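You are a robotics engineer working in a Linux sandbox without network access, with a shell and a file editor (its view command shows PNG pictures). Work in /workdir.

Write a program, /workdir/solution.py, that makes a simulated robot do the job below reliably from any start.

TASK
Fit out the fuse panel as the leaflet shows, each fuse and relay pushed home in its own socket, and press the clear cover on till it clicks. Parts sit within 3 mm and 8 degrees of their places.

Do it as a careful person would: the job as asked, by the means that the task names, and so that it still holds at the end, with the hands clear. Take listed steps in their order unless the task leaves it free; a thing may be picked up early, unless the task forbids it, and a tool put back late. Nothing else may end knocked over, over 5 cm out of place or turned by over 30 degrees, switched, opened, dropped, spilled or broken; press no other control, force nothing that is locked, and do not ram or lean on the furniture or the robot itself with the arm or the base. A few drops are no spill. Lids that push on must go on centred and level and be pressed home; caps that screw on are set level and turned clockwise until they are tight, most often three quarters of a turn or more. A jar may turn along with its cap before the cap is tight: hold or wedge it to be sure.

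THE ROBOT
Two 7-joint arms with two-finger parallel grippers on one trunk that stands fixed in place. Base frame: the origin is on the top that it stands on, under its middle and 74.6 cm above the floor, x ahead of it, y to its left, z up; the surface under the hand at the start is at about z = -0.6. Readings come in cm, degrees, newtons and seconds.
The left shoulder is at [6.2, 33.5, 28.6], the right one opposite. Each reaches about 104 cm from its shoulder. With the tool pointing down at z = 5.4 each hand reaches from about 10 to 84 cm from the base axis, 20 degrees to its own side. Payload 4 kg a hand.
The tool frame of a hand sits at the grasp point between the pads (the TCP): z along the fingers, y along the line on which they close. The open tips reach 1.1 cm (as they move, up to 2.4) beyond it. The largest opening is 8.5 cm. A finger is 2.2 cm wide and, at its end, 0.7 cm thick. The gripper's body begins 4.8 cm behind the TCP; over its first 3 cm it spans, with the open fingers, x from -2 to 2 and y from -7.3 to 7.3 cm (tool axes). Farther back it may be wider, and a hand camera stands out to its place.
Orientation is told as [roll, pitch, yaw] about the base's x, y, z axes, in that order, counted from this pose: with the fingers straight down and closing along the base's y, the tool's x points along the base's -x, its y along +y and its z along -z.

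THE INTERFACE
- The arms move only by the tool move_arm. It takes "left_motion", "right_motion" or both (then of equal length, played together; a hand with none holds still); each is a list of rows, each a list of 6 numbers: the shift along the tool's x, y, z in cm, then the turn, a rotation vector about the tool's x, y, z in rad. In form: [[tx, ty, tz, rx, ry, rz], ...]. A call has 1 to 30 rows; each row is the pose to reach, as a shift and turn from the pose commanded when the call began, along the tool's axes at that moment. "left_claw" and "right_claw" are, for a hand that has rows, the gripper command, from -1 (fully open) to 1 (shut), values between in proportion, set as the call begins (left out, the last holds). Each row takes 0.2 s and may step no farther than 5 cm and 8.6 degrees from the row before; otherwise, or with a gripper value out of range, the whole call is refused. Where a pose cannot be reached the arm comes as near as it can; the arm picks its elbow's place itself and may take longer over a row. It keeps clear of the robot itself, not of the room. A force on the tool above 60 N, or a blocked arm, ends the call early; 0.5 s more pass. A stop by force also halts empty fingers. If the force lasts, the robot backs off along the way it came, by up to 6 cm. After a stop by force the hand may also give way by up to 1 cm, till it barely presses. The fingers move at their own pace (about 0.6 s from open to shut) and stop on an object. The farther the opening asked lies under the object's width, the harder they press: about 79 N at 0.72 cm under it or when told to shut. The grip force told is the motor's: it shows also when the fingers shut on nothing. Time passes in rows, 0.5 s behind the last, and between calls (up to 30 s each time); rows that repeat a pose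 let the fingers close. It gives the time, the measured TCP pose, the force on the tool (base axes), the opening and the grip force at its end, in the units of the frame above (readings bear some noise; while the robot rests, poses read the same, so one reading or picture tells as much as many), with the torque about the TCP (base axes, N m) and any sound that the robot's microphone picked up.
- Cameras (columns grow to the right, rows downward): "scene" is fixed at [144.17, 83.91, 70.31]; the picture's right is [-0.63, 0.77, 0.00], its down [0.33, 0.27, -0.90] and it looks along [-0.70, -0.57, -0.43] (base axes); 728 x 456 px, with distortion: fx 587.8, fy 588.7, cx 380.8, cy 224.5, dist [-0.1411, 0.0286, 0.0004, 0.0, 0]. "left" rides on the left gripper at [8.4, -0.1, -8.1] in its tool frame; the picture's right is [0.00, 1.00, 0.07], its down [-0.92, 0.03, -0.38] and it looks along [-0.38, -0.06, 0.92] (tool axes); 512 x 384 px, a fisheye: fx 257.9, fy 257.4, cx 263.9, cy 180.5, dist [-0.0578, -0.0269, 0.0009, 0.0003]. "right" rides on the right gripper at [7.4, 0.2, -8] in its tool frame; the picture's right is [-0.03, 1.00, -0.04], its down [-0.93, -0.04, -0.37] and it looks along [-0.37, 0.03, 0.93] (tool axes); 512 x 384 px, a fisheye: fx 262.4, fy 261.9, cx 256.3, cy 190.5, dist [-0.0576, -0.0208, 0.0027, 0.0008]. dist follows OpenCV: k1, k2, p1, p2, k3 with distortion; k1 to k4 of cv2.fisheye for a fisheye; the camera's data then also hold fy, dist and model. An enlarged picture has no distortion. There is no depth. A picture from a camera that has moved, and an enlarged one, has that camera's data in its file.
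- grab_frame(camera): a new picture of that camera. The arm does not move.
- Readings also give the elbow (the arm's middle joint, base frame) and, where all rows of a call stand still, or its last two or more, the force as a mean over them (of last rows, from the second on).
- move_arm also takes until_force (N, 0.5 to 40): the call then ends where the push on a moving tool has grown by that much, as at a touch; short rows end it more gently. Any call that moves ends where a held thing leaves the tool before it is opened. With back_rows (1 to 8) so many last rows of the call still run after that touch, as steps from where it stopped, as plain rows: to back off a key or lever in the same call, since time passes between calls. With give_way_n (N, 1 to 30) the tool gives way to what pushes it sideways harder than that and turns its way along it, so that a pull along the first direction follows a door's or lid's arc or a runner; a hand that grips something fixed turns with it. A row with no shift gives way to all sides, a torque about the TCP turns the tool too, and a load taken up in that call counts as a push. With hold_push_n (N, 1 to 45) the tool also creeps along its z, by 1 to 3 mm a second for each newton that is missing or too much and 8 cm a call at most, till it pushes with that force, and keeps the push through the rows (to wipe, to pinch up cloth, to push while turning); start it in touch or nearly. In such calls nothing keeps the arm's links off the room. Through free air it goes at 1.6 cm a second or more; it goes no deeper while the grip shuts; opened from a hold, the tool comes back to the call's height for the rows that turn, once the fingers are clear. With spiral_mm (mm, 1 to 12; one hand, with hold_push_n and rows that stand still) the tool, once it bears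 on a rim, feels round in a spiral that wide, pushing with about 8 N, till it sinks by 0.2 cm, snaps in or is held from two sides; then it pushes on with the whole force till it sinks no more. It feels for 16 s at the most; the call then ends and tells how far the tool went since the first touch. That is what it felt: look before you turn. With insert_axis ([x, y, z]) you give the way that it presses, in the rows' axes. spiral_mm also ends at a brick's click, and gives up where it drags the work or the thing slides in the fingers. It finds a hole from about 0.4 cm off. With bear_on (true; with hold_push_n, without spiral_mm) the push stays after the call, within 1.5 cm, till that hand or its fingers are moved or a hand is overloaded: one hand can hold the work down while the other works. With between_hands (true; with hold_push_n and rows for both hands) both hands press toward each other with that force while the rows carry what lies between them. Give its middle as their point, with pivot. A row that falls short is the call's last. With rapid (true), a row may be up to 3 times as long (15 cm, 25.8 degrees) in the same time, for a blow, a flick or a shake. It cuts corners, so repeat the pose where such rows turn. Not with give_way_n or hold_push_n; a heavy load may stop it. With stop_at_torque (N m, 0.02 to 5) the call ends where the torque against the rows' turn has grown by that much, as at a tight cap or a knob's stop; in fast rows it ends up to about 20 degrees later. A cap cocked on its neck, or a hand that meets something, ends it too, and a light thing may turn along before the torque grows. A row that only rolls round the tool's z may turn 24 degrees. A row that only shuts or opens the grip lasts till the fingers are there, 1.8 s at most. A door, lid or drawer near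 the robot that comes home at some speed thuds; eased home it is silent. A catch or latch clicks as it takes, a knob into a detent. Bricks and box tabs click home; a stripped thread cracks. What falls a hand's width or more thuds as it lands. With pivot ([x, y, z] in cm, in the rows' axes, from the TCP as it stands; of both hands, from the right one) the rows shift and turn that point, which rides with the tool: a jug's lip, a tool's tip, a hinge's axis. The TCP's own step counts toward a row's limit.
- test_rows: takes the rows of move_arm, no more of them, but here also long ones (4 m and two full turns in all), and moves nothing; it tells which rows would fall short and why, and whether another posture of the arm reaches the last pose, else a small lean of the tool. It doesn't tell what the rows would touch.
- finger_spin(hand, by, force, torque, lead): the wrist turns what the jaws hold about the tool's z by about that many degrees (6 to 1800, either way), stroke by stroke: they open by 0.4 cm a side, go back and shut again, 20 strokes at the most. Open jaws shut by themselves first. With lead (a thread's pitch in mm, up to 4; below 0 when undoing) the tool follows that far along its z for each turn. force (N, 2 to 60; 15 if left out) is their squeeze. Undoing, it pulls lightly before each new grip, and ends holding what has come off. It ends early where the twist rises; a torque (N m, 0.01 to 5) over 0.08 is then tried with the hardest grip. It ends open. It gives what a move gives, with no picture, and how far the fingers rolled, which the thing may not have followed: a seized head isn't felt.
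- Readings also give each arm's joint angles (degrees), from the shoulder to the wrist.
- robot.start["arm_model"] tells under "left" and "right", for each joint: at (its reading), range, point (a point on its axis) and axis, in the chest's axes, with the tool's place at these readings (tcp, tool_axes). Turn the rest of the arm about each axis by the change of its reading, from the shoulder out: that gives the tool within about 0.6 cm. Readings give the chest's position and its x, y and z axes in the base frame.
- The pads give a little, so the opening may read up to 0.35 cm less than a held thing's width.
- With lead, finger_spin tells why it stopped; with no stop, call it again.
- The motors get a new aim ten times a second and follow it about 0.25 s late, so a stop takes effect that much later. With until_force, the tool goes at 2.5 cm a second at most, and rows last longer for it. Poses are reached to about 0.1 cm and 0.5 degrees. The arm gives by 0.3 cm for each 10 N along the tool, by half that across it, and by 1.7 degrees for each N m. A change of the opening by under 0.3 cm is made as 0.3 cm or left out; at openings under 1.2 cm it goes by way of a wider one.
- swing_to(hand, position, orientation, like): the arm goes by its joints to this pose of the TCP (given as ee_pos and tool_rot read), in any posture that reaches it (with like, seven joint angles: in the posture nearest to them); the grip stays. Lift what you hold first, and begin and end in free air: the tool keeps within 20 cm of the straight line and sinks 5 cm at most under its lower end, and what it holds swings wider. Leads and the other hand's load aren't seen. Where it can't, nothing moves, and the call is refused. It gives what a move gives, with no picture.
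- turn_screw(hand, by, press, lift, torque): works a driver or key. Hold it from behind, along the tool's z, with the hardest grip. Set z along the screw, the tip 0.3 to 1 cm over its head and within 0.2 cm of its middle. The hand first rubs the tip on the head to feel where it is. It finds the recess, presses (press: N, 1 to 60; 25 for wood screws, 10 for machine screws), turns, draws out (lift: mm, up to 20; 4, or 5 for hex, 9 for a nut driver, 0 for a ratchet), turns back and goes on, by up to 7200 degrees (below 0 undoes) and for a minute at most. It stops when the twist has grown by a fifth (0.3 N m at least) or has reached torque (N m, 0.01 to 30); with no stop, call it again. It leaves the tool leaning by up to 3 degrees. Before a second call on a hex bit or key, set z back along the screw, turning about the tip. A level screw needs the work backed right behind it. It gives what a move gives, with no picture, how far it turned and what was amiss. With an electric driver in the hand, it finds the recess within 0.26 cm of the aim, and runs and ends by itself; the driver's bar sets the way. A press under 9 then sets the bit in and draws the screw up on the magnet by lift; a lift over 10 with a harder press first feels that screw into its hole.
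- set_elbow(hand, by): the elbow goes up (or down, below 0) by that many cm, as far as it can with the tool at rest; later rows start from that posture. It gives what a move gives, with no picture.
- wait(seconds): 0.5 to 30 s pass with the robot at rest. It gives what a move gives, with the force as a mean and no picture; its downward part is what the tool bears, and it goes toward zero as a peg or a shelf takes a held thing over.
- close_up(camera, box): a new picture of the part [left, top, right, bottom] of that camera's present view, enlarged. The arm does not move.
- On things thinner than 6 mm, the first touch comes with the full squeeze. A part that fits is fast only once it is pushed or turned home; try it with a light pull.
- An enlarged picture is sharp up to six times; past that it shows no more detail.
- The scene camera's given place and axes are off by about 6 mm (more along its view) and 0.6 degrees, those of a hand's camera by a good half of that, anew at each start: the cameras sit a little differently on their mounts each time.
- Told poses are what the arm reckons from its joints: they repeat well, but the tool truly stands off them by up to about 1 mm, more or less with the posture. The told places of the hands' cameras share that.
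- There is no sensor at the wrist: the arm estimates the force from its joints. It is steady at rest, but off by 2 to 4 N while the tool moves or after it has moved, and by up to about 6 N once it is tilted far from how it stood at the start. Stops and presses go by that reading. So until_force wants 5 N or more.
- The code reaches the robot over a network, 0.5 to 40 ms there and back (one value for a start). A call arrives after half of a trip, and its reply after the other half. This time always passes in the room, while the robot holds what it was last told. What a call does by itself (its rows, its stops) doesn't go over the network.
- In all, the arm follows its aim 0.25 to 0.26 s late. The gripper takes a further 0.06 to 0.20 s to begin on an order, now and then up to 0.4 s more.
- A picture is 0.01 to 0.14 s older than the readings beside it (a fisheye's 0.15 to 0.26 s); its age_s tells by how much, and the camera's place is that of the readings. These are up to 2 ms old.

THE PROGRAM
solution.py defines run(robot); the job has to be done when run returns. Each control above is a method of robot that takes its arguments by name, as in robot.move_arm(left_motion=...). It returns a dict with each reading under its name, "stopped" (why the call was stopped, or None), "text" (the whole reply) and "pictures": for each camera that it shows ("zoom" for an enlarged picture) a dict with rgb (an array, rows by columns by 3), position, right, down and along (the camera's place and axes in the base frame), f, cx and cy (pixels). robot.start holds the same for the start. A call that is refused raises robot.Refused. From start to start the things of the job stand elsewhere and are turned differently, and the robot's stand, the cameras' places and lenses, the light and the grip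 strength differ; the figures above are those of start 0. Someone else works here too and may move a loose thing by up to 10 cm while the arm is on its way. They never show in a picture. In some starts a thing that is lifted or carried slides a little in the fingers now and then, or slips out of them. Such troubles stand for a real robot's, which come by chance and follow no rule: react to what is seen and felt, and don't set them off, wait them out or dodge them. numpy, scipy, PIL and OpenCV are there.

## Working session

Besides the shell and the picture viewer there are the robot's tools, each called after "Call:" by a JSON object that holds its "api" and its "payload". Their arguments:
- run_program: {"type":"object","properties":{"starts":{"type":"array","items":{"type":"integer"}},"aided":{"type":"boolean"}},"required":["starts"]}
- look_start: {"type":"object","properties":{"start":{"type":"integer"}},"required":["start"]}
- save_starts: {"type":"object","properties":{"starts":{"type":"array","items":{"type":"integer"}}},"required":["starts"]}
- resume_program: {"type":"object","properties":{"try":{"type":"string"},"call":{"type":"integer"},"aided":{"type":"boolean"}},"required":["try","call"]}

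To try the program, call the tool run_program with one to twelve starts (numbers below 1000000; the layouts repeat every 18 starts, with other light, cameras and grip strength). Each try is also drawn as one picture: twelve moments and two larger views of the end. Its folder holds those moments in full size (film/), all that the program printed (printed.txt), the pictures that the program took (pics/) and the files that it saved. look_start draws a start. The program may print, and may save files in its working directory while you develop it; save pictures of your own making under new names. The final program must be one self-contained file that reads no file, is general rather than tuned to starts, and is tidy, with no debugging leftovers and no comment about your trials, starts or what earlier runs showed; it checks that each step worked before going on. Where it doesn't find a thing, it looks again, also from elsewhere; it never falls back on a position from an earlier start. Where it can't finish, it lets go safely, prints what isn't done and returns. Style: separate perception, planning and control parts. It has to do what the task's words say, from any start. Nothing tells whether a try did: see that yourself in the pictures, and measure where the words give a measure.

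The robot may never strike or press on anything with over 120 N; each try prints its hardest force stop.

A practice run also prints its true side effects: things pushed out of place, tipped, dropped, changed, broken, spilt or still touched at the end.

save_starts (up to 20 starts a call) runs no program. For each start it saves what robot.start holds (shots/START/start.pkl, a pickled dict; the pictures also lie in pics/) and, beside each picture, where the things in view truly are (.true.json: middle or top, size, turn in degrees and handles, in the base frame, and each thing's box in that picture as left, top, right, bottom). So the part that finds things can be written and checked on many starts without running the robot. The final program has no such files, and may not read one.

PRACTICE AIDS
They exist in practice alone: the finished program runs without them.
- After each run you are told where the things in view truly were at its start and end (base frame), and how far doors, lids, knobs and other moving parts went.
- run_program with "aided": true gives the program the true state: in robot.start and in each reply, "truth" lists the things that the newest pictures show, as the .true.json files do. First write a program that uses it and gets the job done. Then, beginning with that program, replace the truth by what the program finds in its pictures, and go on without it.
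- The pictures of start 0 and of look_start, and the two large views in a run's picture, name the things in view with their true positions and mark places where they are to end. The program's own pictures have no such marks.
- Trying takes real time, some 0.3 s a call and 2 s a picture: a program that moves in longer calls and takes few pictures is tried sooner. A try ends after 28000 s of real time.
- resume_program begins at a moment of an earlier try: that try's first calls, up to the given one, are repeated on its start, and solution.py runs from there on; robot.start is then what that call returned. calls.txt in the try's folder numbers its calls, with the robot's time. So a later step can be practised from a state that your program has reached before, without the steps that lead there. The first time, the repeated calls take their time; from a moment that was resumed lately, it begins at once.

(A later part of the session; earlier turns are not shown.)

```bash
cd /workdir && wc -l src/*.py && cat src/42_skills.py
```

```text
   114 src/00_head.py
    76 src/10_view.py
   195 src/11_panel.py
    67 src/12_colour.py
   356 src/13_shape.py
   173 src/14_find.py
    88 src/15_bench.py
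   246 src/30_kin.py
    46 src/31_views.py
   248 src/32_grasp.py
   152 src/40_arm.py
   263 src/41_workplace.py
   304 src/42_skills.py
    28 src/50_job.py
  2356 total
# ======================================================================================
# Control: taking, laying down, inserting and pushing home
# ======================================================================================

ENTRY_DEPTH = 0.6                       # this deep in its socket, a thing stands by itself
SQUEEZE, FIRM_SQUEEZE = 0.3, 0.75       # the jaws are asked to close this much under a thing's width
ENTRY_PUSH, FIRM_PUSH = 19, 46
PROBES = ((0, 0), (0.15, 0), (-0.15, 0), (0, 0.17), (0, -0.17), (0.3, 0), (-0.3, 0), (0.15, 0.17), (-0.15, -0.17),
          (0.15, -0.17), (-0.15, 0.17), (0.45, 0), (-0.45, 0), (0.6, 0), (-0.6, 0))


class Fitter:
    def __init__(self, place):
        self.place = place
        self.held, self.grip, self.width = None, None, None
        self.last_seen = {}
        self.socket, self.tried_grips, self.tried_spots = None, [], []

    @property
    def arm(self):
        return self.place.arm

    def _views_of(self, thing):
        return self.arm.wide_views() if thing.kind == "cover" else [self.arm.close_up(thing.centre, thing.radius + 0.8)]

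    def _lose(self, thing):
        place = self.place
        self.last_seen[thing.kind] = thing.centre
        place.loose = [other for other in place.loose if other is not thing]
        place.placed = {index: other for index, other in place.placed.items() if other is not thing}

    # ---- choosing what to do

    def _seats(self, thing):
        return both_ways_round(thing.seat(self.socket, min(ENTRY_DEPTH, 0.5 * thing.stroke)))

    def _spots(self, thing, carrier, fitter):
        return free_spots(thing, carrier, fitter, self.place.panel, self.place.clutter(thing), self.tried_spots)

    def _handy_poses(self, thing, carrier):
        """Where an arm may lay a thing for the first arm that could insert it."""
        for fitter in self.place.arms:
            boxes = self.place.obstacles(fitter, thing, 0.08)
            holds = inserting_grips(fitter, thing, self._seats(thing), boxes)
            if holds:
                break
        return handy_poses(holds, self._spots(thing, carrier, fitter), fitter, boxes)

    def plan(self, thing):
        """A transfer straight into the socket or, failing that, to a handier place; or None."""
        handy = functools.cache(functools.partial(self._handy_poses, thing))
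        square, askew = ((0.25, 0), (0.08, 0)), ((0.15, 15), (0.15, -15), (0.15, 28), (0.15, -28))
        for manners, arm in itertools.product((square, askew), self.place.arms):
            for margin, skew_deg in manners:
                boxes = self.place.obstacles(arm, thing, margin)
                for inserting in (False,) if skew_deg else (True, False):
                    targets = self._seats(thing) if inserting else handy(arm)
                    plan = plan_transfer(arm, thing, targets, boxes, inserting, self.tried_grips, skew_deg)
                    if plan:
                        return plan
        return None

    # ---- taking and holding

    def _look_again(self, thing):
        """Checks from close by that the thing is still where the plan has it, and sharpens its pose."""
        place, before = self.place, thing.frame
        views, solids = self._views_of(thing), place.solids(thing)
        if not place.lies_squarely(thing):
            quality, frame = best_fit(views, thing, [before], (0.15, 0.15, 0.01, 0.3, 0.3, 1), solids)
        elif thing.kind == "cover":
            quality, frame = best_fit(views, thing, [before], (0.1, 0.1, 0.004, 0.1, 0.1, 1), solids)
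        else:
            quality, frame = fit_lying(views, thing, thing.centre, place.panel.bench, solids)
        if quality < min(0.45, 0.65 * thing.quality):
            thing.quality = 0.0
            raise Trouble("it does not look as expected")
        thing.frame = min(both_ways_round(frame), key=lambda way: difference(way, before)[1])
        distance, degrees = difference(thing.frame, before)
        if distance > 0.5 or degrees > 7:
            raise Trouble("it lies a little differently")

    def take(self, plan):
        place, arm, thing = self.place, plan.arm, plan.thing
        high, hover, _, _ = pick_path(thing.frame @ plan.skew @ plan.grip)
        place.use(arm)
        arm.travel(high, plan.joints, place.obstacles(arm))
        arm.move(hover, plan.opening, rest=3)
        self._look_again(thing)
        _, _, tool, lifted = pick_path(thing.frame @ plan.skew @ plan.grip)
        self.tried_grips.append(tool)
        arm.move(backed_off(tool, 3.5))
        arm.move(tool, until_force=TOUCH)
        if difference(arm.tool, tool)[0] < 0.3:
            arm.set_opening(plan.width - SQUEEZE)
        self.width, self.grip = plan.width, plan.grip
        if plan.width + 0.2 <= arm.opening < plan.span:
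            self.width, self.grip = arm.opening, plan.skew @ plan.grip
        if not self._feels(self.width):
            arm.set_opening(plan.opening)
            arm.move(backed_off(arm.aim, 3.5), speed=8)
            thing.quality = 0.0
            raise Trouble("the fingers did not close on it")
        place.loose.remove(thing)
        self.held = thing
        self.grip = self.grip @ pose(position=(inverse(tool) @ arm.tool)[:3, 3] * [1, 0, 1])
        arm.load_balls = as_balls(transform(inverse(self.grip), np.vstack([box.surface(3.0) for box in thing.boxes(np.eye(4))])), 0.5)
        arm.move(lifted, speed=10, rest=2)
        self._check_grip()

    def _feels(self, width):
        """Whether the fingers press on something of this width."""
        return self.arm.squeezing and -0.4 < self.arm.opening - width < 0.2

    def _check_hold(self):
        if not self._feels(self.width):
            raise Trouble("it has slipped out of the fingers")
        self.held.frame = self.arm.tool @ inverse(self.grip)

    def _check_grip(self):
        """Sees how the thing sits in the fingers; tells by how much it has shifted."""
        self._check_hold()
        thing, before = self.held, self.held.frame
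        share, frame = fit_in_hand(self._views_of(thing), thing, self.arm.tool, self.grip)
        if share < 0.3:
            raise Trouble("it cannot be made out in the fingers")
        thing.frame, self.grip = frame, inverse(frame) @ self.arm.tool
        return norm(transform(frame, thing.skin()) - transform(before, thing.skin())).max()

    def _carry(self, targets):
        """Brings the held thing over one of the target poses, and returns that."""
        arm, boxes = self.arm, self.place.obstacles(self.arm)
        for target, joints in itertools.islice(plan_placings(arm, self.grip, self.width, targets, boxes), 3):
            try:
                arm.travel(place_path(target @ self.grip)[0], joints, boxes)
                return target
            except Trouble as trouble:
                self.held.frame = arm.tool @ inverse(self.grip)
                self._check_hold()
                print(f"Trying another way: {trouble}")
                arm.rise()
        raise Trouble("it cannot be brought there as it is held")

    def _let_go(self, gap):
        self.held, self.arm.load_balls = None, HAND_BALLS[:0]
        self.arm.set_opening(self.width + gap)
        self.arm.rise()

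    def lay_down(self, targets):
        arm, thing = self.arm, self.held
        target = self._carry(targets)
        arm.move(shifted(target, 2.5 * Z) @ self.grip)
        self._check_hold()
        arm.move(shifted(target, 0.03 * Z) @ self.grip, until_force=TOUCH)
        self._check_hold()
        thing.frame = target
        self.place.loose.insert(0, thing)
        self.tried_spots.append(thing.centre)
        self._let_go(1.3)

    def drag(self, thing):
        """Shifts a thing that cannot be gripped where it lies into the open, with the fingertips."""
        place, thing.quality = self.place, 0.0
        for arm in place.arms if thing.centre[2] < place.panel.centre[2] else ():
            plan = plan_drag(arm, thing, place.panel, place.obstacles(arm, thing), place.clutter(thing), self.tried_grips)
            if plan:
                (above, start, end, _), joints, bearing = plan
                shift = (end - start)[:3, 3]
                self.tried_grips.append(start)
                place.use(arm)
                arm.travel(above, joints, place.obstacles(arm))
                arm.move(shifted(start, 3 * Z), 0.0, rest=3)
                arm.move(start, until_force=TOUCH)
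                arm.move(shifted(arm.aim, -0.8 * bearing * Z), speed=3)
                arm.move(shifted(arm.aim, shift), until_force=2 * TOUCH)
                arm.take_up_aim()
                thing.frame = shifted(thing.frame, shift)
                arm.rise()
                return
        raise Trouble("the fingers cannot get at it")

    # ---- fitting

    def _push_in(self, socket, trial_push):
        """Pushes the held thing down, and harder once it begins to sink; tells whether it has entered the socket."""
        arm, thing = self.arm, self.held
        arm.move(thing.seat(socket, -0.45) @ self.grip, until_force=TOUCH)
        self._check_hold()
        if thing.tip_in(socket)[2] > 1.0:
            raise Trouble("something is in its way")
        arm.set_opening(self.width - FIRM_SQUEEZE)
        arm.press(thing.seat(socket, ENTRY_DEPTH) @ self.grip,
                  lambda height, push: height < 0 or push > (ENTRY_PUSH if height < ENTRY_DEPTH - 0.16 else trial_push))
        self._check_hold()
        if arm.snapped or thing.tip_in(socket)[2] < -0.4:
            return True
        arm.move(thing.seat(socket, -0.45) @ self.grip, speed=4)
        return False

    def insert(self, index, targets):
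        """Stands the held thing in its socket, feeling round for the mouth if need be, and lets go of it."""
        place, arm, thing = self.place, self.arm, self.held
        target = self._carry(targets)
        socket = pose(target[:3, :3], self.socket[:3, 3])
        arm.snapped = False
        for trial_push, count in ((10, 7), (14, 15), (ENTRY_PUSH, 5)):
            arm.move(thing.seat(socket, -3.6) @ self.grip, rest=2)
            if self._check_grip() > 0.3:
                if not is_clear(place_path(shifted(target, 0.4 * Z) @ self.grip), [self.width], place.obstacles(arm)):
                    raise Trouble("it has slid in the fingers")
                arm.move(thing.seat(socket, -3.6) @ self.grip)
            if any(self._push_in(socket @ pose(position=(x, y, 0)), trial_push) for x, y in PROBES[:count]):
                thing.frame = target
                place.placed[index] = thing
                self._let_go(RELEASE_GAP)
                return
        raise Trouble("it did not find its socket")

    def push_home(self, index):
        """Presses on the top of a thing that stands in its socket, harder and harder till it snaps in."""
        place, arm = self.place, self.arm
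        thing = place.placed[index]
        home = thing.seat(self.socket, thing.stroke)
        height = place.press_on(shifted(home, thing.half[2] * Z), thing,
                                lambda height, push: height < -0.45 or push > (12 if arm.snapped and height < 0.2 else FIRM_PUSH))
        if height < -0.45:
            self._lose(thing)
            raise Trouble("it does not stand in its socket")
        thing.frame = home
        if height > 0.3 or not arm.snapped:
            thing.frame = shifted(home, max(height, 0) * Z)
            place.loose.insert(0, place.placed.pop(index))
            thing.quality = 0.2 if thing.kind == "cover" else 0.0       # on the dark panel the cover hardly shows
            raise Trouble("it did not snap in")

    def recover(self):
        """Leaves the hand empty and in free air."""
        place, arm, thing = self.place, self.arm, self.held
        if gaps(place.obstacles(arm), carried(arm.tool, arm.hand_balls)).min() < 2.0:
            arm.rise()
        if thing is None:
            return
        arm.wait()
        for poses in (lambda: self._handy_poses(thing, arm), lambda: poses_as_held(thing, self._spots(thing, arm, arm))):
            if arm.squeezing:
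                try:
                    self.width = arm.opening
                    self.lay_down(poses())
                    thing.quality = 0.0
                    return
                except Trouble as trouble:
                    print(f"Not laid down: {trouble}")
        self._lose(thing)
        if arm.squeezing:
            arm.move(shifted(arm.aim, -30 * Z), until_force=TOUCH)
        self._let_go(1.3)

    def _locate(self, kind):
        """A loose thing of a kind whose pose is known; one that is in doubt or has gone astray comes first."""
        place = self.place
        thing = next((thing for thing in place.loose if thing.kind == kind), None)
        if thing and thing.quality == 0.0:
            spot = thing.frame
            place.inspect(thing, 3.0)
            if thing.quality < 0.45:
                thing.frame = spot
                self._lose(thing)
        if not thing or kind in self.last_seen:
            place.search(kind, self.last_seen.pop(kind, None))
        return next(thing for thing in place.loose if thing.kind == kind)

    def advance(self, index):
        """Takes the next step for a socket; tells whether its thing is home."""
        place = self.place
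        if index in place.placed:
            self.push_home(index)
            return True
        thing = self._locate(place.labels[index])
        plan = self.plan(thing)
        if not plan:
            self.drag(thing)
            return False
        self.take(plan)
        if plan.inserting:
            self.insert(index, plan.targets)
        else:
            self.lay_down(plan.targets)
        return False

    def fit(self, index):
        """Works at a socket until its thing is home, or the same trouble keeps coming up."""
        self.socket, self.tried_grips, self.tried_spots = self.place.panel.socket(index), [], []
        troubles = collections.Counter()
        for _ in range(24):
            try:
                if self.advance(index):
                    return True
            except Trouble as trouble:
                print(f"{self.place.labels[index]}: {trouble}")
                self.recover()
                troubles[str(trouble)] += 1
                if troubles[str(trouble)] == 6:
                    break
        return False
```

```bash
cd /workdir && cat src/40_arm.py src/50_job.py
```

```text
# ======================================================================================
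# Control: one arm with its gripper and camera
# ======================================================================================

FULL_OPENING = 8.5
TOUCH = 10


class Arm:
    def __init__(self, robot, side):
        self.robot, self.side = robot, side
        self.kinematics, self.camera = Kinematics(robot.start, side), Camera()
        self.snapped = False
        self._read(robot.start)
        self.aim = self.tool
        self.start_view = View(robot.start["pictures"][side])
        self.told_camera = inverse(self.tool) @ self.start_view.told
        self.load_balls = HAND_BALLS[:0]

    def _read(self, reply):
        self.joints = np.radians(reply[f"{self.side}_joint angles"])
        self.twists = self.kinematics.twists(self.joints)
        self.tool = self.camera.correction(self.twists) @ tool_pose(reply, self.side)
        self.opening = reply[f"{self.side}_opening"]
        self.squeezing = reply[f"{self.side}_finger_force"] > 1.5
        self.force = np.array(reply[f"{self.side}_force"], float)
        self.stopped = reply.get("stopped")
        heard = " ".join(line for line in reply.get("text", "").split("\n") if "heard" in line)
        self.snapped |= "snap" in heard or "click" in heard

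    def as_told(self, frame, joints):
        """A true pose as the arm reckons it in a posture."""
        return inverse(self.camera.correction(self.kinematics.twists(joints))) @ frame

    @property
    def camera_place(self):
        return (self.told_camera @ self.camera.mount)[:3, 3]

    @property
    def hand_balls(self):
        spread = 1 + 0.16 * max(self.opening - 3.5, 0) * np.outer([2, 2, 1, 1] + [0] * 6, [0, 1, 0, 0])
        return np.vstack([HAND_BALLS * spread, self.load_balls])

    def bulk(self):
        """Boxes for the arm as it stands."""
        rods, tool = arm_rods(self.kinematics, self.joints)
        return [Box.rod(*rod) for rod in rods] + [Box.between(tool, (-3, -5, -15), (8, 5, 1), 2.5)]

    def wait(self, seconds=0.5):
        self._read(self.robot.wait(seconds=seconds))

    def travel(self, tool, joints, boxes):
        """Goes round the boxes, by the joints, to a pose in a given posture."""
        route = plan_route(self.kinematics, self.joints, joints, boxes, self.hand_balls)
        if route is None:
            raise Trouble("no free way for the arm")
        stages = [stage for a, b in zip([self.joints] + route, route) for stage in swing_stages(self.kinematics, a, b)]
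        for stage in stages[:-1]:
            self._swing(stage)
        self._swing(joints, tool)

    def _swing(self, joints, target=None, splits=3):
        """One swing or, if the robot finds no way for that, its two halves."""
        target = self.kinematics.forward(joints)[0] if target is None else target
        told = self.as_told(target, joints)
        angles = Rotation.from_matrix(told[:3, :3] @ TOOL_DOWN).as_euler("xyz", degrees=True)
        try:
            self._read(self.robot.swing_to(hand=self.side, position=told[:3, 3].tolist(),
                                           orientation=angles.tolist(), like=np.degrees(joints).tolist()))
        except self.robot.Refused as refusal:
            if not splits:
                raise Trouble(f"a swing was refused: {refusal}") from None
            self._swing((self.joints + joints) / 2, None, splits - 1)
            self._swing(joints, target, splits - 1)
        self._settle_aim(target)
        if not self.arrived:
            raise Trouble(f"a swing fell short: {self.stopped}")

    def _settle_aim(self, target):
        distance, degrees = difference(self.tool, target)
        self.arrived = not self.stopped and distance < 0.4 and degrees < 2.0
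        self.aim = target if self.arrived else self.tool

    def move(self, target, opening=None, speed=15.0, rest=0, **options):
        """Goes straight to a pose at a speed in cm/s, then stands still for some rows."""
        step = inverse(self.aim) @ target
        row = np.r_[step[:3, 3], rotation_vector(step[:3, :3])]
        count = int(np.clip(np.ceil(max(norm(row[:3]) * 5 / speed, norm(row[3:]) / 0.13)), 1, 30 - rest))
        options[f"{self.side}_motion"] = [(row * min(k / count, 1)).tolist() for k in range(1, count + rest + 1)]
        if opening is not None:
            options[f"{self.side}_claw"] = float(np.clip(1 - 2 * opening / FULL_OPENING, -1, 1))
        try:
            self._read(self.robot.move_arm(**options))
        except self.robot.Refused as refusal:
            raise Trouble(f"a move was refused: {refusal}") from None
        self._settle_aim(target)

    def rise(self):
        self.move(shifted(self.aim, LIFT * Z), speed=10)

    def take_up_aim(self):
        """Sets the motors' aim to where the tool stands, so that it no longer bears on anything."""
        self._swing(self.joints, self.tool, 0)

    def set_opening(self, opening):
        self.move(self.aim, opening)

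    def press(self, goal, is_enough):
        """Goes down through a pose, step by step, till the height above it and the push are enough; then eases off.

        The arm yields sideways under the load, and would tip what it presses on; each step makes up for that.
        Tells at which height it has ended.
        """
        self.stopped, free_force = None, self.force
        for _ in range(30):
            miss, force = (goal - self.tool)[:3, 3], self.force - free_force
            if self.stopped or is_enough(-miss[2], force[2]):
                break
            aim = shifted(self.aim, 0.7 * (miss + 0.02 * force * (force[2] > 5)) * [1, 1, 0] - 0.23 * Z)
            self.move(aim)
            self.aim = self.tool if self.stopped else aim
        height = (self.tool - goal)[2, 3]
        self.move(shifted(goal, height * Z), speed=8)
        return height

    def pixel(self, point):
        return self.start_view.project(point, self.tool @ self.told_camera @ self.camera.mount)

    def whole_view(self):
        return View(self.robot.grab_frame(camera=self.side)["pictures"][self.side], self.camera, self.twists)

    def enlarge(self, low, high):
        low, high = (np.clip(corner, 0, self.start_view.size) for corner in (low, high))
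        if (high - low).min() < 16:
            raise Trouble("the place is out of the camera's view")
        reply = self.robot.close_up(camera=self.side, box=[float(v) for v in (*low, *high)])
        return View(reply["pictures"]["zoom"], self.camera, self.twists)

    def close_up(self, point, radius):
        """An enlarged picture of a ball about a point."""
        pixels = self.pixel(point + radius * unit(grid(*[[-1, 0, 1]] * 3)))
        middle, half = (pixels.min(0) + pixels.max(0)) / 2, np.ptp(pixels, axis=0).max() / 2
        return self.enlarge(middle - half, middle + half)

    def wide_views(self):
        """Most of what the camera sees above the fingers, in two halves."""
        views = []
        for way in (-1, 1):
            corners = self.camera_place + np.array([(0.42, 0.8 * way, 1), (-0.48, -0.08 * way, 1)]) @ SIGHT_AXES.T
            pixels = self.pixel(transform(self.tool, corners))
            views.append(self.enlarge(pixels.min(0), pixels.max(0)))
        return views
# ======================================================================================
# The job
# ======================================================================================

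LEAFLET_ORDER = (*RELAYS, *FUSES, "cover")


def run(robot):
    place = Workplace(robot)
    fitter = Fitter(place)
    try:
        place.take_stock()
    except Trouble as trouble:
        print(f"Nothing is fitted: {trouble}.")
        return
    to_do = sorted(range(len(place.labels)), key=lambda index: LEAFLET_ORDER.index(place.labels[index]))
    try:
        for index in 2 * to_do:             # what is left over gets a second turn
            is_due = to_do == [index] if place.labels[index] == "cover" else index in to_do
            if is_due and fitter.fit(index):
                to_do.remove(index)
    except Trouble as trouble:
        print(f"Stopping: {trouble}.")
    place.park(place.arm)
    if to_do:
        print("Not fitted:", ", ".join(place.labels[index] for index in to_do))
    else:
        print("All relays and fuses are home, and the cover is on.")
```

```bash
cd /workdir && cat src/41_workplace.py; cat dev/build.sh; cat dev/ed.py
```

```text
# ======================================================================================
# Control: moving about the workplace and looking at it
# ======================================================================================

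class Workplace:
    """What is known of the bench, and the moves by which the robot gets to know it. One arm works at a time."""

    def __init__(self, robot):
        self.start_views = [View(picture) for picture in robot.start["pictures"].values()]
        self.arms = [Arm(robot, side) for side in ("left", "right")]
        self.arm = None
        self.stand = robot_stand([arm.kinematics.shoulder for arm in self.arms])
        self.fixtures = [Box.between(np.eye(4), (-60, -150, -20), (160, 150, 25))]      # until the bench is surveyed
        self.floor, self.racks = [], []
        self.panel, self.labels, self.relay_words = None, [], {}
        self.sightings, self.touches = {}, []
        self.casts_deg = range(-15, 16, 5)
        self.loose, self.placed, self.missed = [], {}, set()

    def thing_boxes(self, without=None):
        return [box for thing in (*self.loose, *self.placed.values()) if thing is not without for box in thing.boxes(thing.frame)]

    def solids(self, without=None):
        """What is known exactly enough to tell what it hides: the panel with all that stands in it."""
        return self.panel.boxes() + [box for thing in self.placed.values() if thing is not without for box in thing.boxes(thing.frame)]

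    def clutter(self, without=None, margin=0.0):
        return self.stand + [box.grown(margin) for box in self.fixtures] + self.thing_boxes(without)

    def obstacles(self, arm, without=None, margin=0.0):
        """What an arm has to keep clear of once it is the working one."""
        resting = [other for other in self.arms if other is not arm and other is not self.arm]
        return self.clutter(without, margin) + self.floor + [box for other in resting for box in other.bulk()]

    def go_to_any(self, arm, tools, costs):
        """Goes to the cheapest of the poses that can be reached, if any."""
        boxes = self.obstacles(arm)
        free = gaps(boxes, carried(tools, arm.hand_balls)).min(1) > 2.0
        tools, costs = tools[free], costs[free]
        for _, k, joints in itertools.islice(best_postures(arm.kinematics, tools[:, None], costs, arm.joints, boxes), 4):
            try:
                arm.travel(tools[k], joints[0], boxes)
                return True
            except Trouble as trouble:
                print(f"Trying another way: {trouble}")
        return False

    def park(self, arm):
        spots = np.array([(22, 60, 42), (35, 55, 45)]) * [1, np.sign(arm.kinematics.shoulder[1]), 1]
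        tools = pose(turn(Z, np.arange(0, 360, 30)) @ TOOL_DOWN, spots[:, None]).reshape(-1, 4, 4)
        self.go_to_any(arm, tools, np.repeat([0.0, 10.0], 12))

    def use(self, arm):
        """Makes an arm the working one; its camera is calibrated the first time."""
        if arm is not self.arm:
            self.park(next(other for other in self.arms if other is not arm))
            self.arm = arm
        if arm.camera.palette is None:
            self._sight_panel()
            self._calibrate()

    def look_from(self, side, target, distances, spare=4.0):
        """Brings the camera before a target, as nearly from the given side as it can."""
        arm = self.arm
        tools, costs = view_poses(arm.camera_place, target, unit(side), distances)
        eyes = transform(tools, [arm.camera_place])[:, 0]
        clear = in_sight(eyes, target, self.stand, spare)
        if self.floor:
            clear &= in_sight(eyes, target + Z, self.fixtures, 0.0)
        arrived = self.go_to_any(arm, tools[clear], costs[clear])
        arm.wait()
        return arrived

    def press_on(self, top, thing, is_enough):
        """Presses with the shut fingertips where the top of a thing belongs; tells how far above that they end."""
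        arm = self.arm
        plan = plan_press(arm, top, self.obstacles(arm, thing))
        if not plan:
            raise Trouble("the place to press on is out of reach")
        pressed, joints = plan
        arm.travel(shifted(pressed, LIFT * Z), joints, self.obstacles(arm))
        arm.move(shifted(pressed, 2.2 * Z), 0.0, rest=3)
        arm.move(shifted(pressed, 0.75 * Z), speed=4)
        height = arm.press(pressed, is_enough)
        arm.rise()
        return height

    # ---- the panel

    def find_panel(self):
        score, self.panel = max((search_panel(view) for view in self.start_views), key=lambda found: found[0])
        for arm, spot in itertools.product(self.arms, ((50, 20, 0), (30, 0, 0), (60, 45, 0))):
            if score < 0.6:
                self.arm = arm
                if self.look_from(Z, np.multiply(spot, [1, np.sign(arm.kinematics.shoulder[1]), 1]), (60, 52)):
                    score, self.panel = search_panel(arm.whole_view())
                self.park(arm)
        if score < 0.6:
            raise Trouble("the fuse panel is nowhere to be seen")
        # The first arm is the one that stands nearer, and rather before the leaflet than behind it.
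        self.arms.sort(key=lambda arm: norm(arm.kinematics.shoulder - self.panel.centre) + 0.3 * arm.kinematics.shoulder @ self.panel.frame[:3, 1])
        self.arm = None
        self.use(self.arms[0])

    def _sight_panel(self):
        outward = unit((self.panel.centre - self.arm.kinematics.shoulder) * [1, 1, 0])
        sightings = self.sightings.setdefault(self.arm.camera, [])
        for azimuth_deg in (180, 90, 0, -90, -135, 135, 45, -45):
            if len(sightings) < 4 and self.look_from(Z + 0.7 * turn(Z, azimuth_deg) @ outward, self.panel.centre, (38, 44, 50, 56), 8):
                self._add_sighting()
        if len(sightings) < 3:
            raise Trouble("the panel's pads could not be made out")

    def _add_sighting(self):
        sighting = sight_panel(self.arm.close_up(self.panel.centre, 12.5), self.panel)
        if sighting:
            self.sightings[self.arm.camera].append(sighting)

    def _feel_panel(self):
        """The pictures leave the panel's height a little in doubt; a light touch settles it."""
        arm, above = self.arm, shifted(self.panel.frame, 0.5 * Z)
        try:
            height = self.press_on(above, None, lambda height, push: height < -1.0 or push > 0.8 * TOUCH)
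        except Trouble as trouble:
            print(f"Going by the pictures alone: {trouble}")
            return
        arm.set_opening(FULL_OPENING)
        if -1.0 <= height <= 0:
            self.touches.append((arm.camera, arm.twists, arm.as_told(shifted(above, height * Z), arm.joints)))
            self._calibrate()

    def _calibrate(self):
        self.panel = calibrate(self.sightings, self.touches, self.panel)
        for camera, sightings in self.sightings.items():
            camera.palette = Palette([view for view, _, _ in sightings], self.panel)

    def read_panel(self):
        """Reads the sockets' labels from above or, failing that, from the sides."""
        for side in (Z, -X, Y, -Y, X):
            if self.look_from(Z + 0.3 * side, self.panel.centre, (36, 42, 50), 8):
                self._add_sighting()
                self._calibrate()
                views = [self.arm.close_up(spot, 6.0) for spot in self.panel.place(grid((-4.5, 4.5), (-4.5, 0.0), [0]))]
                labels = read_labels(views, self.panel)
                if labels:
                    self.labels = labels + ["cover"]
                    self.relay_words = {kind: relay_word(views, self.panel, index) for index, kind in enumerate(labels) if kind in PALE_RELAYS}
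                    return
        raise Trouble("the panel's labels could not be read")

    # ---- the loose things

    def survey(self, viewpoints):
        """Wide views of the bench round the panel, each from where most that is new can be seen."""
        arm, views = self.arm, []
        cells = self.panel.place(grid(range(-48, 49, 4), range(-32, 37, 4), [-PANEL_HEIGHT]))
        tools, times_seen = survey_poses(arm.camera_place, self.panel), np.zeros(len(cells))
        for _ in range(viewpoints):
            gain = covered(tools, arm.camera_place, cells) @ 0.45 ** times_seen
            if self.go_to_any(arm, tools, 25 * (1 - gain / gain.max())):
                arm.wait()
                views += arm.wide_views()
                eye = views[-1].position
                times_seen += covered(arm.tool, arm.camera_place, cells) & in_sight(eye, cells, self.stand + arm.bulk()[:2])
                tools = tools[norm(transform(tools, [arm.camera_place])[:, 0] - eye) > 10]
                if not self.floor and covered(arm.tool, arm.camera_place, self.panel.centre[None])[0]:
                    self._add_sighting()
        return views

    def take_stock(self):
        """Finds the panel, what its labels ask for, the parts, the cover and all that is in the way."""
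        self.find_panel()
        views = self.survey(7)
        self.read_panel()
        self._map_fixtures(views, [])
        self._feel_panel()
        panel = self.panel
        candidates = find_things(views, self.labels, panel, self.solids() + self.stand[:1])
        self.loose = choose_parts(candidates, self.labels, self.casts_deg)
        self._map_fixtures(views, [thing for thing in self.loose if thing.quality > 0.57 or thing.kind == "cover"])
        self._confirm(candidates + find_standing(views, self.labels, panel, self.racks), self.labels, [])
        if not any(thing.kind == "cover" for thing in self.loose):
            self.search("cover", None)
        self._map_fixtures(views, self.loose)
        self.casts_deg = [np.median([0] + [(thing.hue - HUES_DEG[thing.kind] + 180) % 360 - 180 for thing in self.loose if thing.is_fuse])]

    def _map_fixtures(self, views, things):
        solids = self.stand + self.panel.boxes() + [box for thing in things for box in thing.boxes(thing.frame)]
        self.floor = [Box.between(np.eye(4), (-200, -200, -20), (200, 200, self.panel.bench + 0.05))]
        self.racks = find_racks(views, self.panel, solids)
        self.fixtures = self.panel.boxes() + self.racks + [Relief(views, self.panel, solids + self.racks)]

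    def lies_squarely(self, thing):
        return any(abs(thing.centre[2] - self.panel.bench - rest[2, 3]) < 0.05 and abs(thing.frame[2, :3] @ rest[2, :3]) > 0.9995
                   for rest in thing.rests)

    def _is_plain(self, thing):
        """Whether the wide views leave no doubt about what a thing is and how it lies."""
        alone = min(box.distance(thing.centre) for box in self.clutter(thing)) > 3.0
        return thing.quality > 0.6 and alone and self.lies_squarely(thing) and thing.kind not in PALE_RELAYS

    def _confirm(self, candidates, kinds, others):
        """Chooses among the candidates, looking closely at each chosen one that is in doubt."""
        inspected = []
        while True:
            chosen = choose_parts(candidates, kinds, self.casts_deg)
            self.loose = chosen + others
            doubtful = [thing for thing in chosen if thing not in inspected and not self._is_plain(thing)]
            if not doubtful:
                return chosen
            inspected.append(min(doubtful, key=lambda thing: norm(thing.centre - self.arm.tool[:3, 3])))
            self.inspect(inspected[-1])

    def inspect(self, thing, reach=1.3):
        """Looks at a thing from several sides, the first of them its top's, and finds its pose anew."""
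        is_cover, views, fit = thing.kind == "cover", [], (0.0, thing.frame)
        first = unit(thing.frame[:3, 2] * [1, 1, 0] + 0.01 * (thing.centre - self.panel.centre) * [1, 1, 0])
        for azimuth_deg in (0, 100, -100):
            if self.look_from(Z + 0.8 * turn(Z, azimuth_deg) @ first, thing.centre, (34, 42, 50) if is_cover else (24, 32, 42, 52), 1.5):
                views.append(self.arm.close_up(thing.centre, thing.radius + reach))
                fit = fit_lying(views, thing, thing.centre, self.panel.bench, self.solids(), reach)
                if len(views) == 2 and fit[0] > (0.5 if is_cover else 0.66):
                    break
        if views and not is_cover:
            odd_fits = (fit_lying(views, thing, thing.centre, self.panel.bench, self.solids(), reach, oddly=True),
                        fit_anyhow(views, thing, thing.centre, self.solids() + [box.grown(-0.2) for box in self.floor]))
            fit = lying_or_leaning(fit, max(odd_fits, key=lambda odd_fit: odd_fit[0]), 0.06)
        thing.quality, thing.frame = fit
        if views and thing.is_fuse:
            thing.hue = measure_hue(views, thing)
        if views and thing.kind in PALE_RELAYS and len(self.relay_words) == 2:
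            thing.horn_evidence = horn_evidence(views, thing, self.relay_words)
        return views

    def _is_known(self, thing):
        """Whether a candidate is just a known thing seen again, and not one that has toppled against it."""
        return (any(norm(thing.centre - other.centre) < 1.9 for other in self.loose)
                or any(may_be(thing, other.kind) and norm((thing.centre - other.centre)[:2]) < other.half[0] + 0.65
                       for other in self.placed.values()))

    def search(self, kind, spot):
        """Looks for a missing thing, first round the spot where it last was, then all over the bench.

        After one search in vain, a fainter likeness will do.
        """
        least = LEAST_QUALITY if kind in self.missed else 0.46
        views, others = [], list(self.loose)
        for sides in ((X, -X), (Y, -Y), ()) if spot is not None else ((),):
            for side in sides:
                if self.look_from(Z + 0.35 * self.panel.frame[:3, :3] @ side, np.r_[spot[:2], self.panel.bench], (42, 50)):
                    views += self.arm.wide_views()
            if not sides:
                views = self.survey(9)
            region = Box(pose(position=spot), (0, 0, 60), 24) if sides else None
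            candidates = [thing for on_panel in (False, True) for thing in
                          find_things(views, [kind], self.panel, self.panel.boxes() + self.stand[:1] + self.thing_boxes(), on_panel, region)]
            candidates += [] if sides else find_standing(views, [kind], self.panel, self.racks)
            candidates = [thing for thing in candidates if not self._is_known(thing)]
            if any(thing.quality > least and has_own_hue(thing, self.casts_deg) for thing in self._confirm(candidates, [kind], others)):
                return
            self.loose = list(others)
        self.missed.add(kind)
        raise Trouble("it is nowhere to be seen")
#!/bin/bash
# build.sh [dev files...]
cd /workdir
python - "$@" <<'P'
import glob,sys
parts=[open(f).read().strip('\n') for f in sorted(glob.glob('src/*.py'))+['dev/'+f for f in sys.argv[1:]]]
open('solution.py','w').write('\n\n\n'.join(parts)+'\n')
P
python -c "import ast;ast.parse(open('solution.py').read())" && wc -l solution.py
def sub(p,*pairs):
    p='/workdir/'+p; s=open(p).read()
    for a,b in pairs:
        assert s.count(a)==1,(p,a,s.count(a))
        s=s.replace(a,b)
    open(p,'w').write(s)
def between(p,a,b,new):
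    p='/workdir/'+p; s=open(p).read(); i=s.index(a); j=s.index(b,i) if b else len(s)
    open(p,'w').write(s[:i]+new+s[j:])
```

```bash
cd /workdir && ls -la src dev/*.py | head -40 && cat src/32_grasp.py | sed -n 1,130p && cat dev/dbg.py
```

```text
-rw-r--r-- 1 agent agent    641 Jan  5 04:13 dev/awk.py
-rw-r--r-- 1 agent agent   1363 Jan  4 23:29 dev/base.py
-rw-r--r-- 1 agent agent   3288 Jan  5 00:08 dev/c1.py
-rw-r--r-- 1 agent agent    704 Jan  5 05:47 dev/chk.py
-rw-r--r-- 1 agent agent   4629 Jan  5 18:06 dev/dbg.py
-rw-r--r-- 1 agent agent   1726 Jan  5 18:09 dev/e.py
-rw-r--r-- 1 agent agent    973 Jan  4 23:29 dev/e1.py
-rw-r--r-- 1 agent agent   1362 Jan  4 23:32 dev/e2.py
-rw-r--r-- 1 agent agent   1630 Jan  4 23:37 dev/e3.py
-rw-r--r-- 1 agent agent   1525 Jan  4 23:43 dev/e4.py
-rw-r--r-- 1 agent agent   1744 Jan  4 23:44 dev/e5.py
-rw-r--r-- 1 agent agent   1458 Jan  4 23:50 dev/e6.py
-rw-r--r-- 1 agent agent    773 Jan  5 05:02 dev/e7.py
-rw-r--r-- 1 agent agent    778 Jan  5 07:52 dev/e8.py
-rw-r--r-- 1 agent agent    323 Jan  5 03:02 dev/ed.py
-rw-r--r-- 1 agent agent 118474 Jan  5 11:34 dev/final_v1.py
-rw-r--r-- 1 agent agent 120010 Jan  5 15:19 dev/final_v2.py
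-rw-r--r-- 1 agent agent   4641 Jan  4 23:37 dev/kin0.py
-rw-r--r-- 1 agent agent   4403 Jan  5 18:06 dev/lib.py
-rw-r--r-- 1 agent agent    744 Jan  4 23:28 dev/mont.py
-rw-r--r-- 1 agent agent    207 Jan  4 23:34 dev/mp.py
-rw-r--r-- 1 agent agent    853 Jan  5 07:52 dev/pi.py
-rw-r--r-- 1 agent agent    633 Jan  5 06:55 dev/pr.py
-rw-r--r-- 1 agent agent   1845 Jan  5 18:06 dev/rec.py
-rw-r--r-- 1 agent agent    802 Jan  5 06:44 dev/sp.py
-rw-r--r-- 1 agent agent   4966 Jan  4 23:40 dev/t1.py
-rw-r--r-- 1 agent agent   1473 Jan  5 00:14 dev/t10.py
-rw-r--r-- 1 agent agent   1051 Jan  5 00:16 dev/t11.py
-rw-r--r-- 1 agent agent   2299 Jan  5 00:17 dev/t12.py
-rw-r--r-- 1 agent agent   1211 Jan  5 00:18 dev/t13.py
-rw-r--r-- 1 agent agent    303 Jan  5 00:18 dev/t14.py
-rw-r--r-- 1 agent agent    297 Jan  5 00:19 dev/t15.py
-rw-r--r-- 1 agent agent    102 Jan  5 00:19 dev/t16.py
-rw-r--r-- 1 agent agent    696 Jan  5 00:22 dev/t17.py
-rw-r--r-- 1 agent agent   1966 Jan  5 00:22 dev/t18.py
-rw-r--r-- 1 agent agent    592 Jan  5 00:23 dev/t19.py
-rw-r--r-- 1 agent agent   1620 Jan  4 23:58 dev/t2.py
-rw-r--r-- 1 agent agent   1630 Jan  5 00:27 dev/t20.py
-rw-r--r-- 1 agent agent    243 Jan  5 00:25 dev/t21.py
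-rw-r--r-- 1 agent agent    709 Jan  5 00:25 dev/t22.py
# ======================================================================================
# Planning: how to take a thing and where to put it
# ======================================================================================

Transfer = collections.namedtuple("Transfer", "cost arm thing skew grip width span opening joints targets inserting")
LIFT, DRAG = 9.0, 7.0
RELEASE_GAP = 0.4


def backed_off(tools, distance):
    return tools @ pose(position=-distance * Z)


def pick_path(tools):
    """Arriving, looking, gripping and lifted: (..., 4, 4, 4)."""
    hover = backed_off(tools, 7.0)
    return np.stack([shifted(hover, 4 * Z), hover, tools, shifted(tools, LIFT * Z)], -3)


def place_path(tools):
    return np.stack([shifted(tools, LIFT * Z), tools], -3)


def grip_ways(thing, frame, inserting):
    """The ways to close the fingers on two sides of a thing: tool poses in its frame, widths and costs.

    For inserting, the fingers have to point more or less along the pins.
    """
    spans = [(X, 2 * thing.half[0], 0.0, 0.0), (Y, 2 * thing.half[1], 0.0, 6.0 * (thing.kind == "cover"))]
    if thing.kind != "cover":
        spans.append((Z, thing.half[2] - thing.tip, -thing.stroke / 2, 8.0))
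    ways, widths, costs = [], [], []
    for (axis, width, middle, cost), way in itertools.product(spans, (1, -1)):
        for along in turn(axis, np.arange(0, 360, 5)) @ np.roll(axis, 1):
            axes = np.stack([np.cross(way * axis, along), way * axis, along], -1)
            ways.append(pose(axes, middle * Z - fingertip(width) * along))
            widths.append(width)
            costs.append(cost)
    ways, widths = np.array(ways), np.array(widths)
    camera_up, slant, pointing_up = (frame @ ways)[:, 2, :3].T
    tilt, lean = np.degrees(np.arccos(np.clip([-pointing_up, -ways[:, 2, 2]], -1, 1)))
    costs = costs + 0.04 * tilt + (np.maximum(tilt - 50, 0) / 7) ** 2 + inserting * 0.17 * lean
    good = (tilt < 67) & (np.abs(slant) < 0.5) & (camera_up > -0.6) & (lean < (47 if inserting else 181))
    return ways[good], widths[good], costs[good]


def grips_along(thing, way):
    """Shifts one way of gripping over the thing's sides: the tool poses that hold well, and their costs."""
    if abs(way[2, 1]) > 0.5:
        touches = np.array([(x, y + t, 0) for x, y in thing.pins for t in spread(-thing.pin_half, thing.pin_half, 0.1)])
        area, overlap, least = 0.06, 0.15, 0.08
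    else:
        touches = grid(*[[0] if abs(closing) > 0.5 else spread(-h, h, 0.1) for h, closing in zip(thing.half, way[:3, 1])])
        area, overlap, least = 0.01, 0.0, 0.3
    across, along = (touches @ way[:3, [0, 2]] + [0, overlap]).T
    shifts = grid(np.arange(-1.8, 1.81, 0.2), [0], np.arange(along.min() + least, min(along.max(), along.min() + 3.2) + 0.4, 0.07))
    held = (np.abs(across - shifts[:, :1]) < 1.1) & (along < shifts[:, 2:])
    good = held.sum(1) * area > 0.28
    if thing.kind == "cover":
        width = 2 * np.abs(way[:3, 1]) @ thing.half
        good &= clearance(way @ pose(position=shifts), [width], thing.boxes(np.eye(4))[1:], 1.5) > 0.25
    held, shifts = held[good], shifts[good]
    off_middle = norm(held @ touches * [1, 1, 0.4]) / held.sum(1)
    return way @ pose(position=shifts), 2 / (held.sum(1) * area) + 1.5 * off_middle + 0.1 * np.abs(shifts[:, 0])


def clearance(tools, openings, boxes, depth=np.inf):
    """How much room the gripper has at each pose, or its part within a depth from the fingertips."""
    skin = np.vstack([gripper_skin(round(opening, 1)) for opening in openings])
    skin = skin[skin[:, 2] > skin[:, 2].max() - depth]
    return gaps(boxes, carried(tools, skin), 1.0).min(-1)


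def is_clear(path, openings, boxes):
    """Whether the gripper passes along a path of poses that have the same orientation."""
    shares = np.array([0, 0.15, 0.5, 0.85, 1])[:, None, None, None]
    return clearance(path[path[:, 2, 3].argmin()], openings, boxes) > 0 and clearance(path[:-1] + shares * np.diff(path, axis=0), openings, boxes).min() > 0


def roomy_grips(grips, costs, frame, path_of, openings, boxes):
    """Those of the grips for which there is room at a pose of the thing, best first, with new costs."""
    room = clearance(frame @ grips, openings, boxes, 1.5)
    grips, costs = grips[room > 0], (costs + 2.5 * np.maximum(0.3 - room, 0))[room > 0]
    order = costs.argsort()
    for rank in (0, 1, 2, 4, 8, 16, 32, 64, 128):
        if rank < len(order) and is_clear(path_of(frame @ grips[order[rank]]), openings, boxes):
            return grips[order[rank:]], costs[order[rank:]]
    return grips[:0], costs[:0]


def plan_transfer(arm, thing, targets, boxes, inserting, shunned, skew_deg=0.0):
    """The best way for an arm to take a thing and bring it into one of the target poses, or None.

    It keeps away from the shunned tool poses if it can. With a skew the fingers come askew by that
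    angle, and may turn the thing as they close.
    """
    skew = pose(turn(thing.frame[2, :3], skew_deg))
    frame = thing.frame @ skew
    ways, widths, way_costs = grip_ways(thing, frame, inserting)
    for tool in shunned:
        way_costs += [15 * np.exp(-norm(np.divide(difference(frame @ way, tool), (5, 15))) ** 2) for way in ways]
    at_pick, at_both, plans = {}, {}, []

    def can_pick(k):
        span = widths[k] if thing.kind == "cover" else np.ptp(thing.skin() @ (skew @ ways[k])[:3, 1])
        all_grips = grips_along(thing, ways[k])
        for spare in (1.3, 0.6):
            grips, costs = roomy_grips(*all_grips, frame, pick_path, [widths[k], span + spare], boxes)
            if len(grips):
                at_pick[k] = grips, costs + 2.0 * (spare < 1), span, span + spare
                return True
        return False

    def can_place(k, target):
        at_both[k, target] = roomy_grips(*at_pick[k][:2], targets[target], place_path, [widths[k], widths[k] + RELEASE_GAP], boxes)
        return len(at_both[k, target][0]) > 0

    picks = best_postures(arm.kinematics, pick_path(frame @ ways), way_costs, arm.joints, boxes, can_pick)
    for pick_cost, k, joints in itertools.islice(picks, 25):
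        places = best_postures(arm.kinematics, place_path(targets @ ways[k]), np.zeros(len(targets)), joints[-1], boxes,
                               functools.partial(can_place, k))
        for place_cost, target, _ in itertools.islice(places, 1):
            grips, costs = at_both[k, target]
            plans.append(Transfer(pick_cost + place_cost + costs[0], arm, thing, skew, grips[0], widths[k], *at_pick[k][2:],
                                  joints[0], targets, inserting))
        if len(plans) == 3:
            break
    plans.sort(key=lambda plan: plan.cost)
    return next((plan for plan in plans if plan_route(arm.kinematics, arm.joints, plan.joints, boxes, arm.hand_balls)), None)

_run=run; _G={'said':[]}; LIMIT=4000
def _log(*a):
    r=_G['r']; r.log.write('## '+' '.join(str(x) for x in a)+'\n'); r.log.flush()
def _true(thing,F):
    T=_G['r'].truth
    if not T or thing.kind=='cover': return ''
    c=transform(F,[[0,0,-thing.stroke/2]])[0]; t=min(T,key=lambda t:norm(c-t['centre']))
    return f"vs {t['name'].split()[0]} d{((t['centre']-c)@F[:3,:3]).round(2)} tilt {np.degrees(np.arccos(np.clip(F[2,2],-1,1))):.0f}/{t['tilt']}"
def _keep(tag,**d):
    d['views']=[pack(v) for v in d['views']]; p=_G['p'].panel; d['panel']=(p.centre,p.yaw,p.scale); d['truth']=_G['r'].truth
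    d['known']=[(t.kind,t.hue,t.frame,t in _G['p'].loose) for t in (*_G['p'].loose,*_G['p'].placed.values())]; d['joints']=[(a.side,a.joints) for a in _G['p'].arms]
    if 'thing' in d: d['thing']=(d['thing'].kind,d['thing'].hue,d['thing'].frame)
    pickle.dump(d,open(f"v{_G['r'].n:04d}_{tag}.pkl",'wb'))
def _wrap(cls,name,after):
    f=getattr(cls,name)
    def g(self,*a,**k):
        r=f(self,*a,**k); after(self,r,*a); return r
    setattr(cls,name,g)
def _spy(name):
    f=globals()[name]
    def g(*a,**k):
        r=f(*a,**k); _G['fit']=(r,a); return r
    globals()[name]=g
_spy('best_fit'); _spy('fit_in_hand')
def _noting(name,tag):
    f=getattr(Fitter,name)
    def g(self,*a):
        thing=a[0] if tag=='look' else self.held; ref=thing.frame if tag=='look' else self.arm.tool@inverse(self.grip); _G['fit']=None
        try: return f(self,*a)
        finally:
            if _G['fit']:
                (q,F),args=_G['fit']; F=min(both_ways_round(F),key=lambda w:difference(w,ref)[1]); D=inverse(ref)@F
                _log(tag,thing.kind,f'q{q:.2f} dtip{(transform(D,[thing.tip*Z])[0]-thing.tip*Z).round(2)} rot{np.degrees(rotation_vector(D[:3,:3])).round(1)}',_true(thing,F))
                _keep(tag,thing=thing,views=args[0],F=F,ref=ref,tool=self.arm.tool)
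    setattr(Fitter,name,g)
_noting('_look_again','look'); _noting('_check_grip','hand')
_wrap(Workplace,'__init__',lambda s,r,*a:_G.update(p=s))
_wrap(Workplace,'inspect',lambda s,r,t,*a:(_log('inspect',t.kind,f'q{t.quality:.2f}',len(r),t.centre.round(1),_true(t,t.frame),round(t.horn_evidence,2)),_keep('inspect',thing=t,views=r,F=t.frame)))
_ft=find_things
def find_things(views,kinds,panel,solids,on_panel=False,region=None):
    r=_ft(views,kinds,panel,solids,on_panel,region)
    if not on_panel: _keep('survey',views=views,kinds=kinds,region=region and region.frame[:3,3])
    if len(kinds)==1: _log('found',[(t.centre.round(1).tolist(),round(float(t.quality),2)) for t in r])
    return r
def _stock(s,r):
    _log('stock',len(s.loose),s.panel.centre.round(2),round(np.degrees(s.panel.yaw),2),round(s.panel.scale,3),round(s.panel.bench,2),' '.join(s.labels).replace(' A',''))
    p=s.panel; pickle.dump(dict(panel=(p.centre,p.yaw,p.scale),labels=s.labels,racks=[(b.frame,b.half) for b in s.fixtures[len(p.boxes()):-1]],loose=[(t.kind,t.hue,t.frame,t.quality) for t in s.loose]),open('stock.pkl','wb'))
    if len(s.loose)!=17: _G['said'].append(f'STOCK {len(s.loose)}')
_wrap(Workplace,'take_stock',_stock)
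_wrap(Workplace,'_calibrate',lambda s,r:_log('calibrated',s.panel.centre.round(2),round(s.panel.scale,3),len(s.touches),[(len(x),c.joint_errors_deg.round(2).tolist()) for c,x in s.sightings.items()]))  # _feel_panel
_wrap(Fitter,'insert',lambda s,r,i,t:_log('inserted',i,s.place.placed[i].kind))
def _pin(s,r,socket,push):
    t=s.held; V=s._views_of(t); F=s.arm.tool@inverse(s.grip)
    _log('pushin',t.kind,r,t.tip_in(socket).round(2),push,_true(t,F))
    if r: _keep('in',thing=t,views=V,F=F,socket=socket,tool=s.arm.tool)
_wrap(Fitter,'_push_in',_pin)
_wrap(Arm,'_read',lambda s,r,*a:_G.update(F=_G.get('F',[])[-3:]+[s.force[2]]))
_wrap(Arm,'press',lambda s,r,*a:_log('press',round(r,2),max(_G['F']),s.snapped))
_wrap(Fitter,'plan',lambda s,r,t,*k:_log('plan',t.kind,t.centre.round(1),*((r.arm.side,'insert' if r.inserting else 'relocate','xyz'[abs(r.grip[:3,1]).argmax()],f'tilt {np.degrees(np.arccos(min(1,-(t.frame@r.grip)[2,2]))):.0f} skew {difference(r.skew,np.eye(4))[1]:.0f} cost {r.cost:.0f}') if r else ('NONE',))))
_print=print
def print(*a): _log('PRINT',*a); _G['said'].append(' '.join(a).replace('it ','').replace('the ','')[:34])
def run(robot):
    import time,traceback; np.set_printoptions(suppress=True)
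    _G['r']=r=Recorder(robot)
    try: _run(r)
    except TimeoutError: print('TIMEOUT')
    except Exception: _print(traceback.format_exc()[-600:])
    _print(f'sim {r.time:.0f} cpu {time.process_time():.0f} refused {r.refusals}','; '.join(f'{k} x{v}' for k,v in collections.Counter(_G['said']).items())[:420])
```

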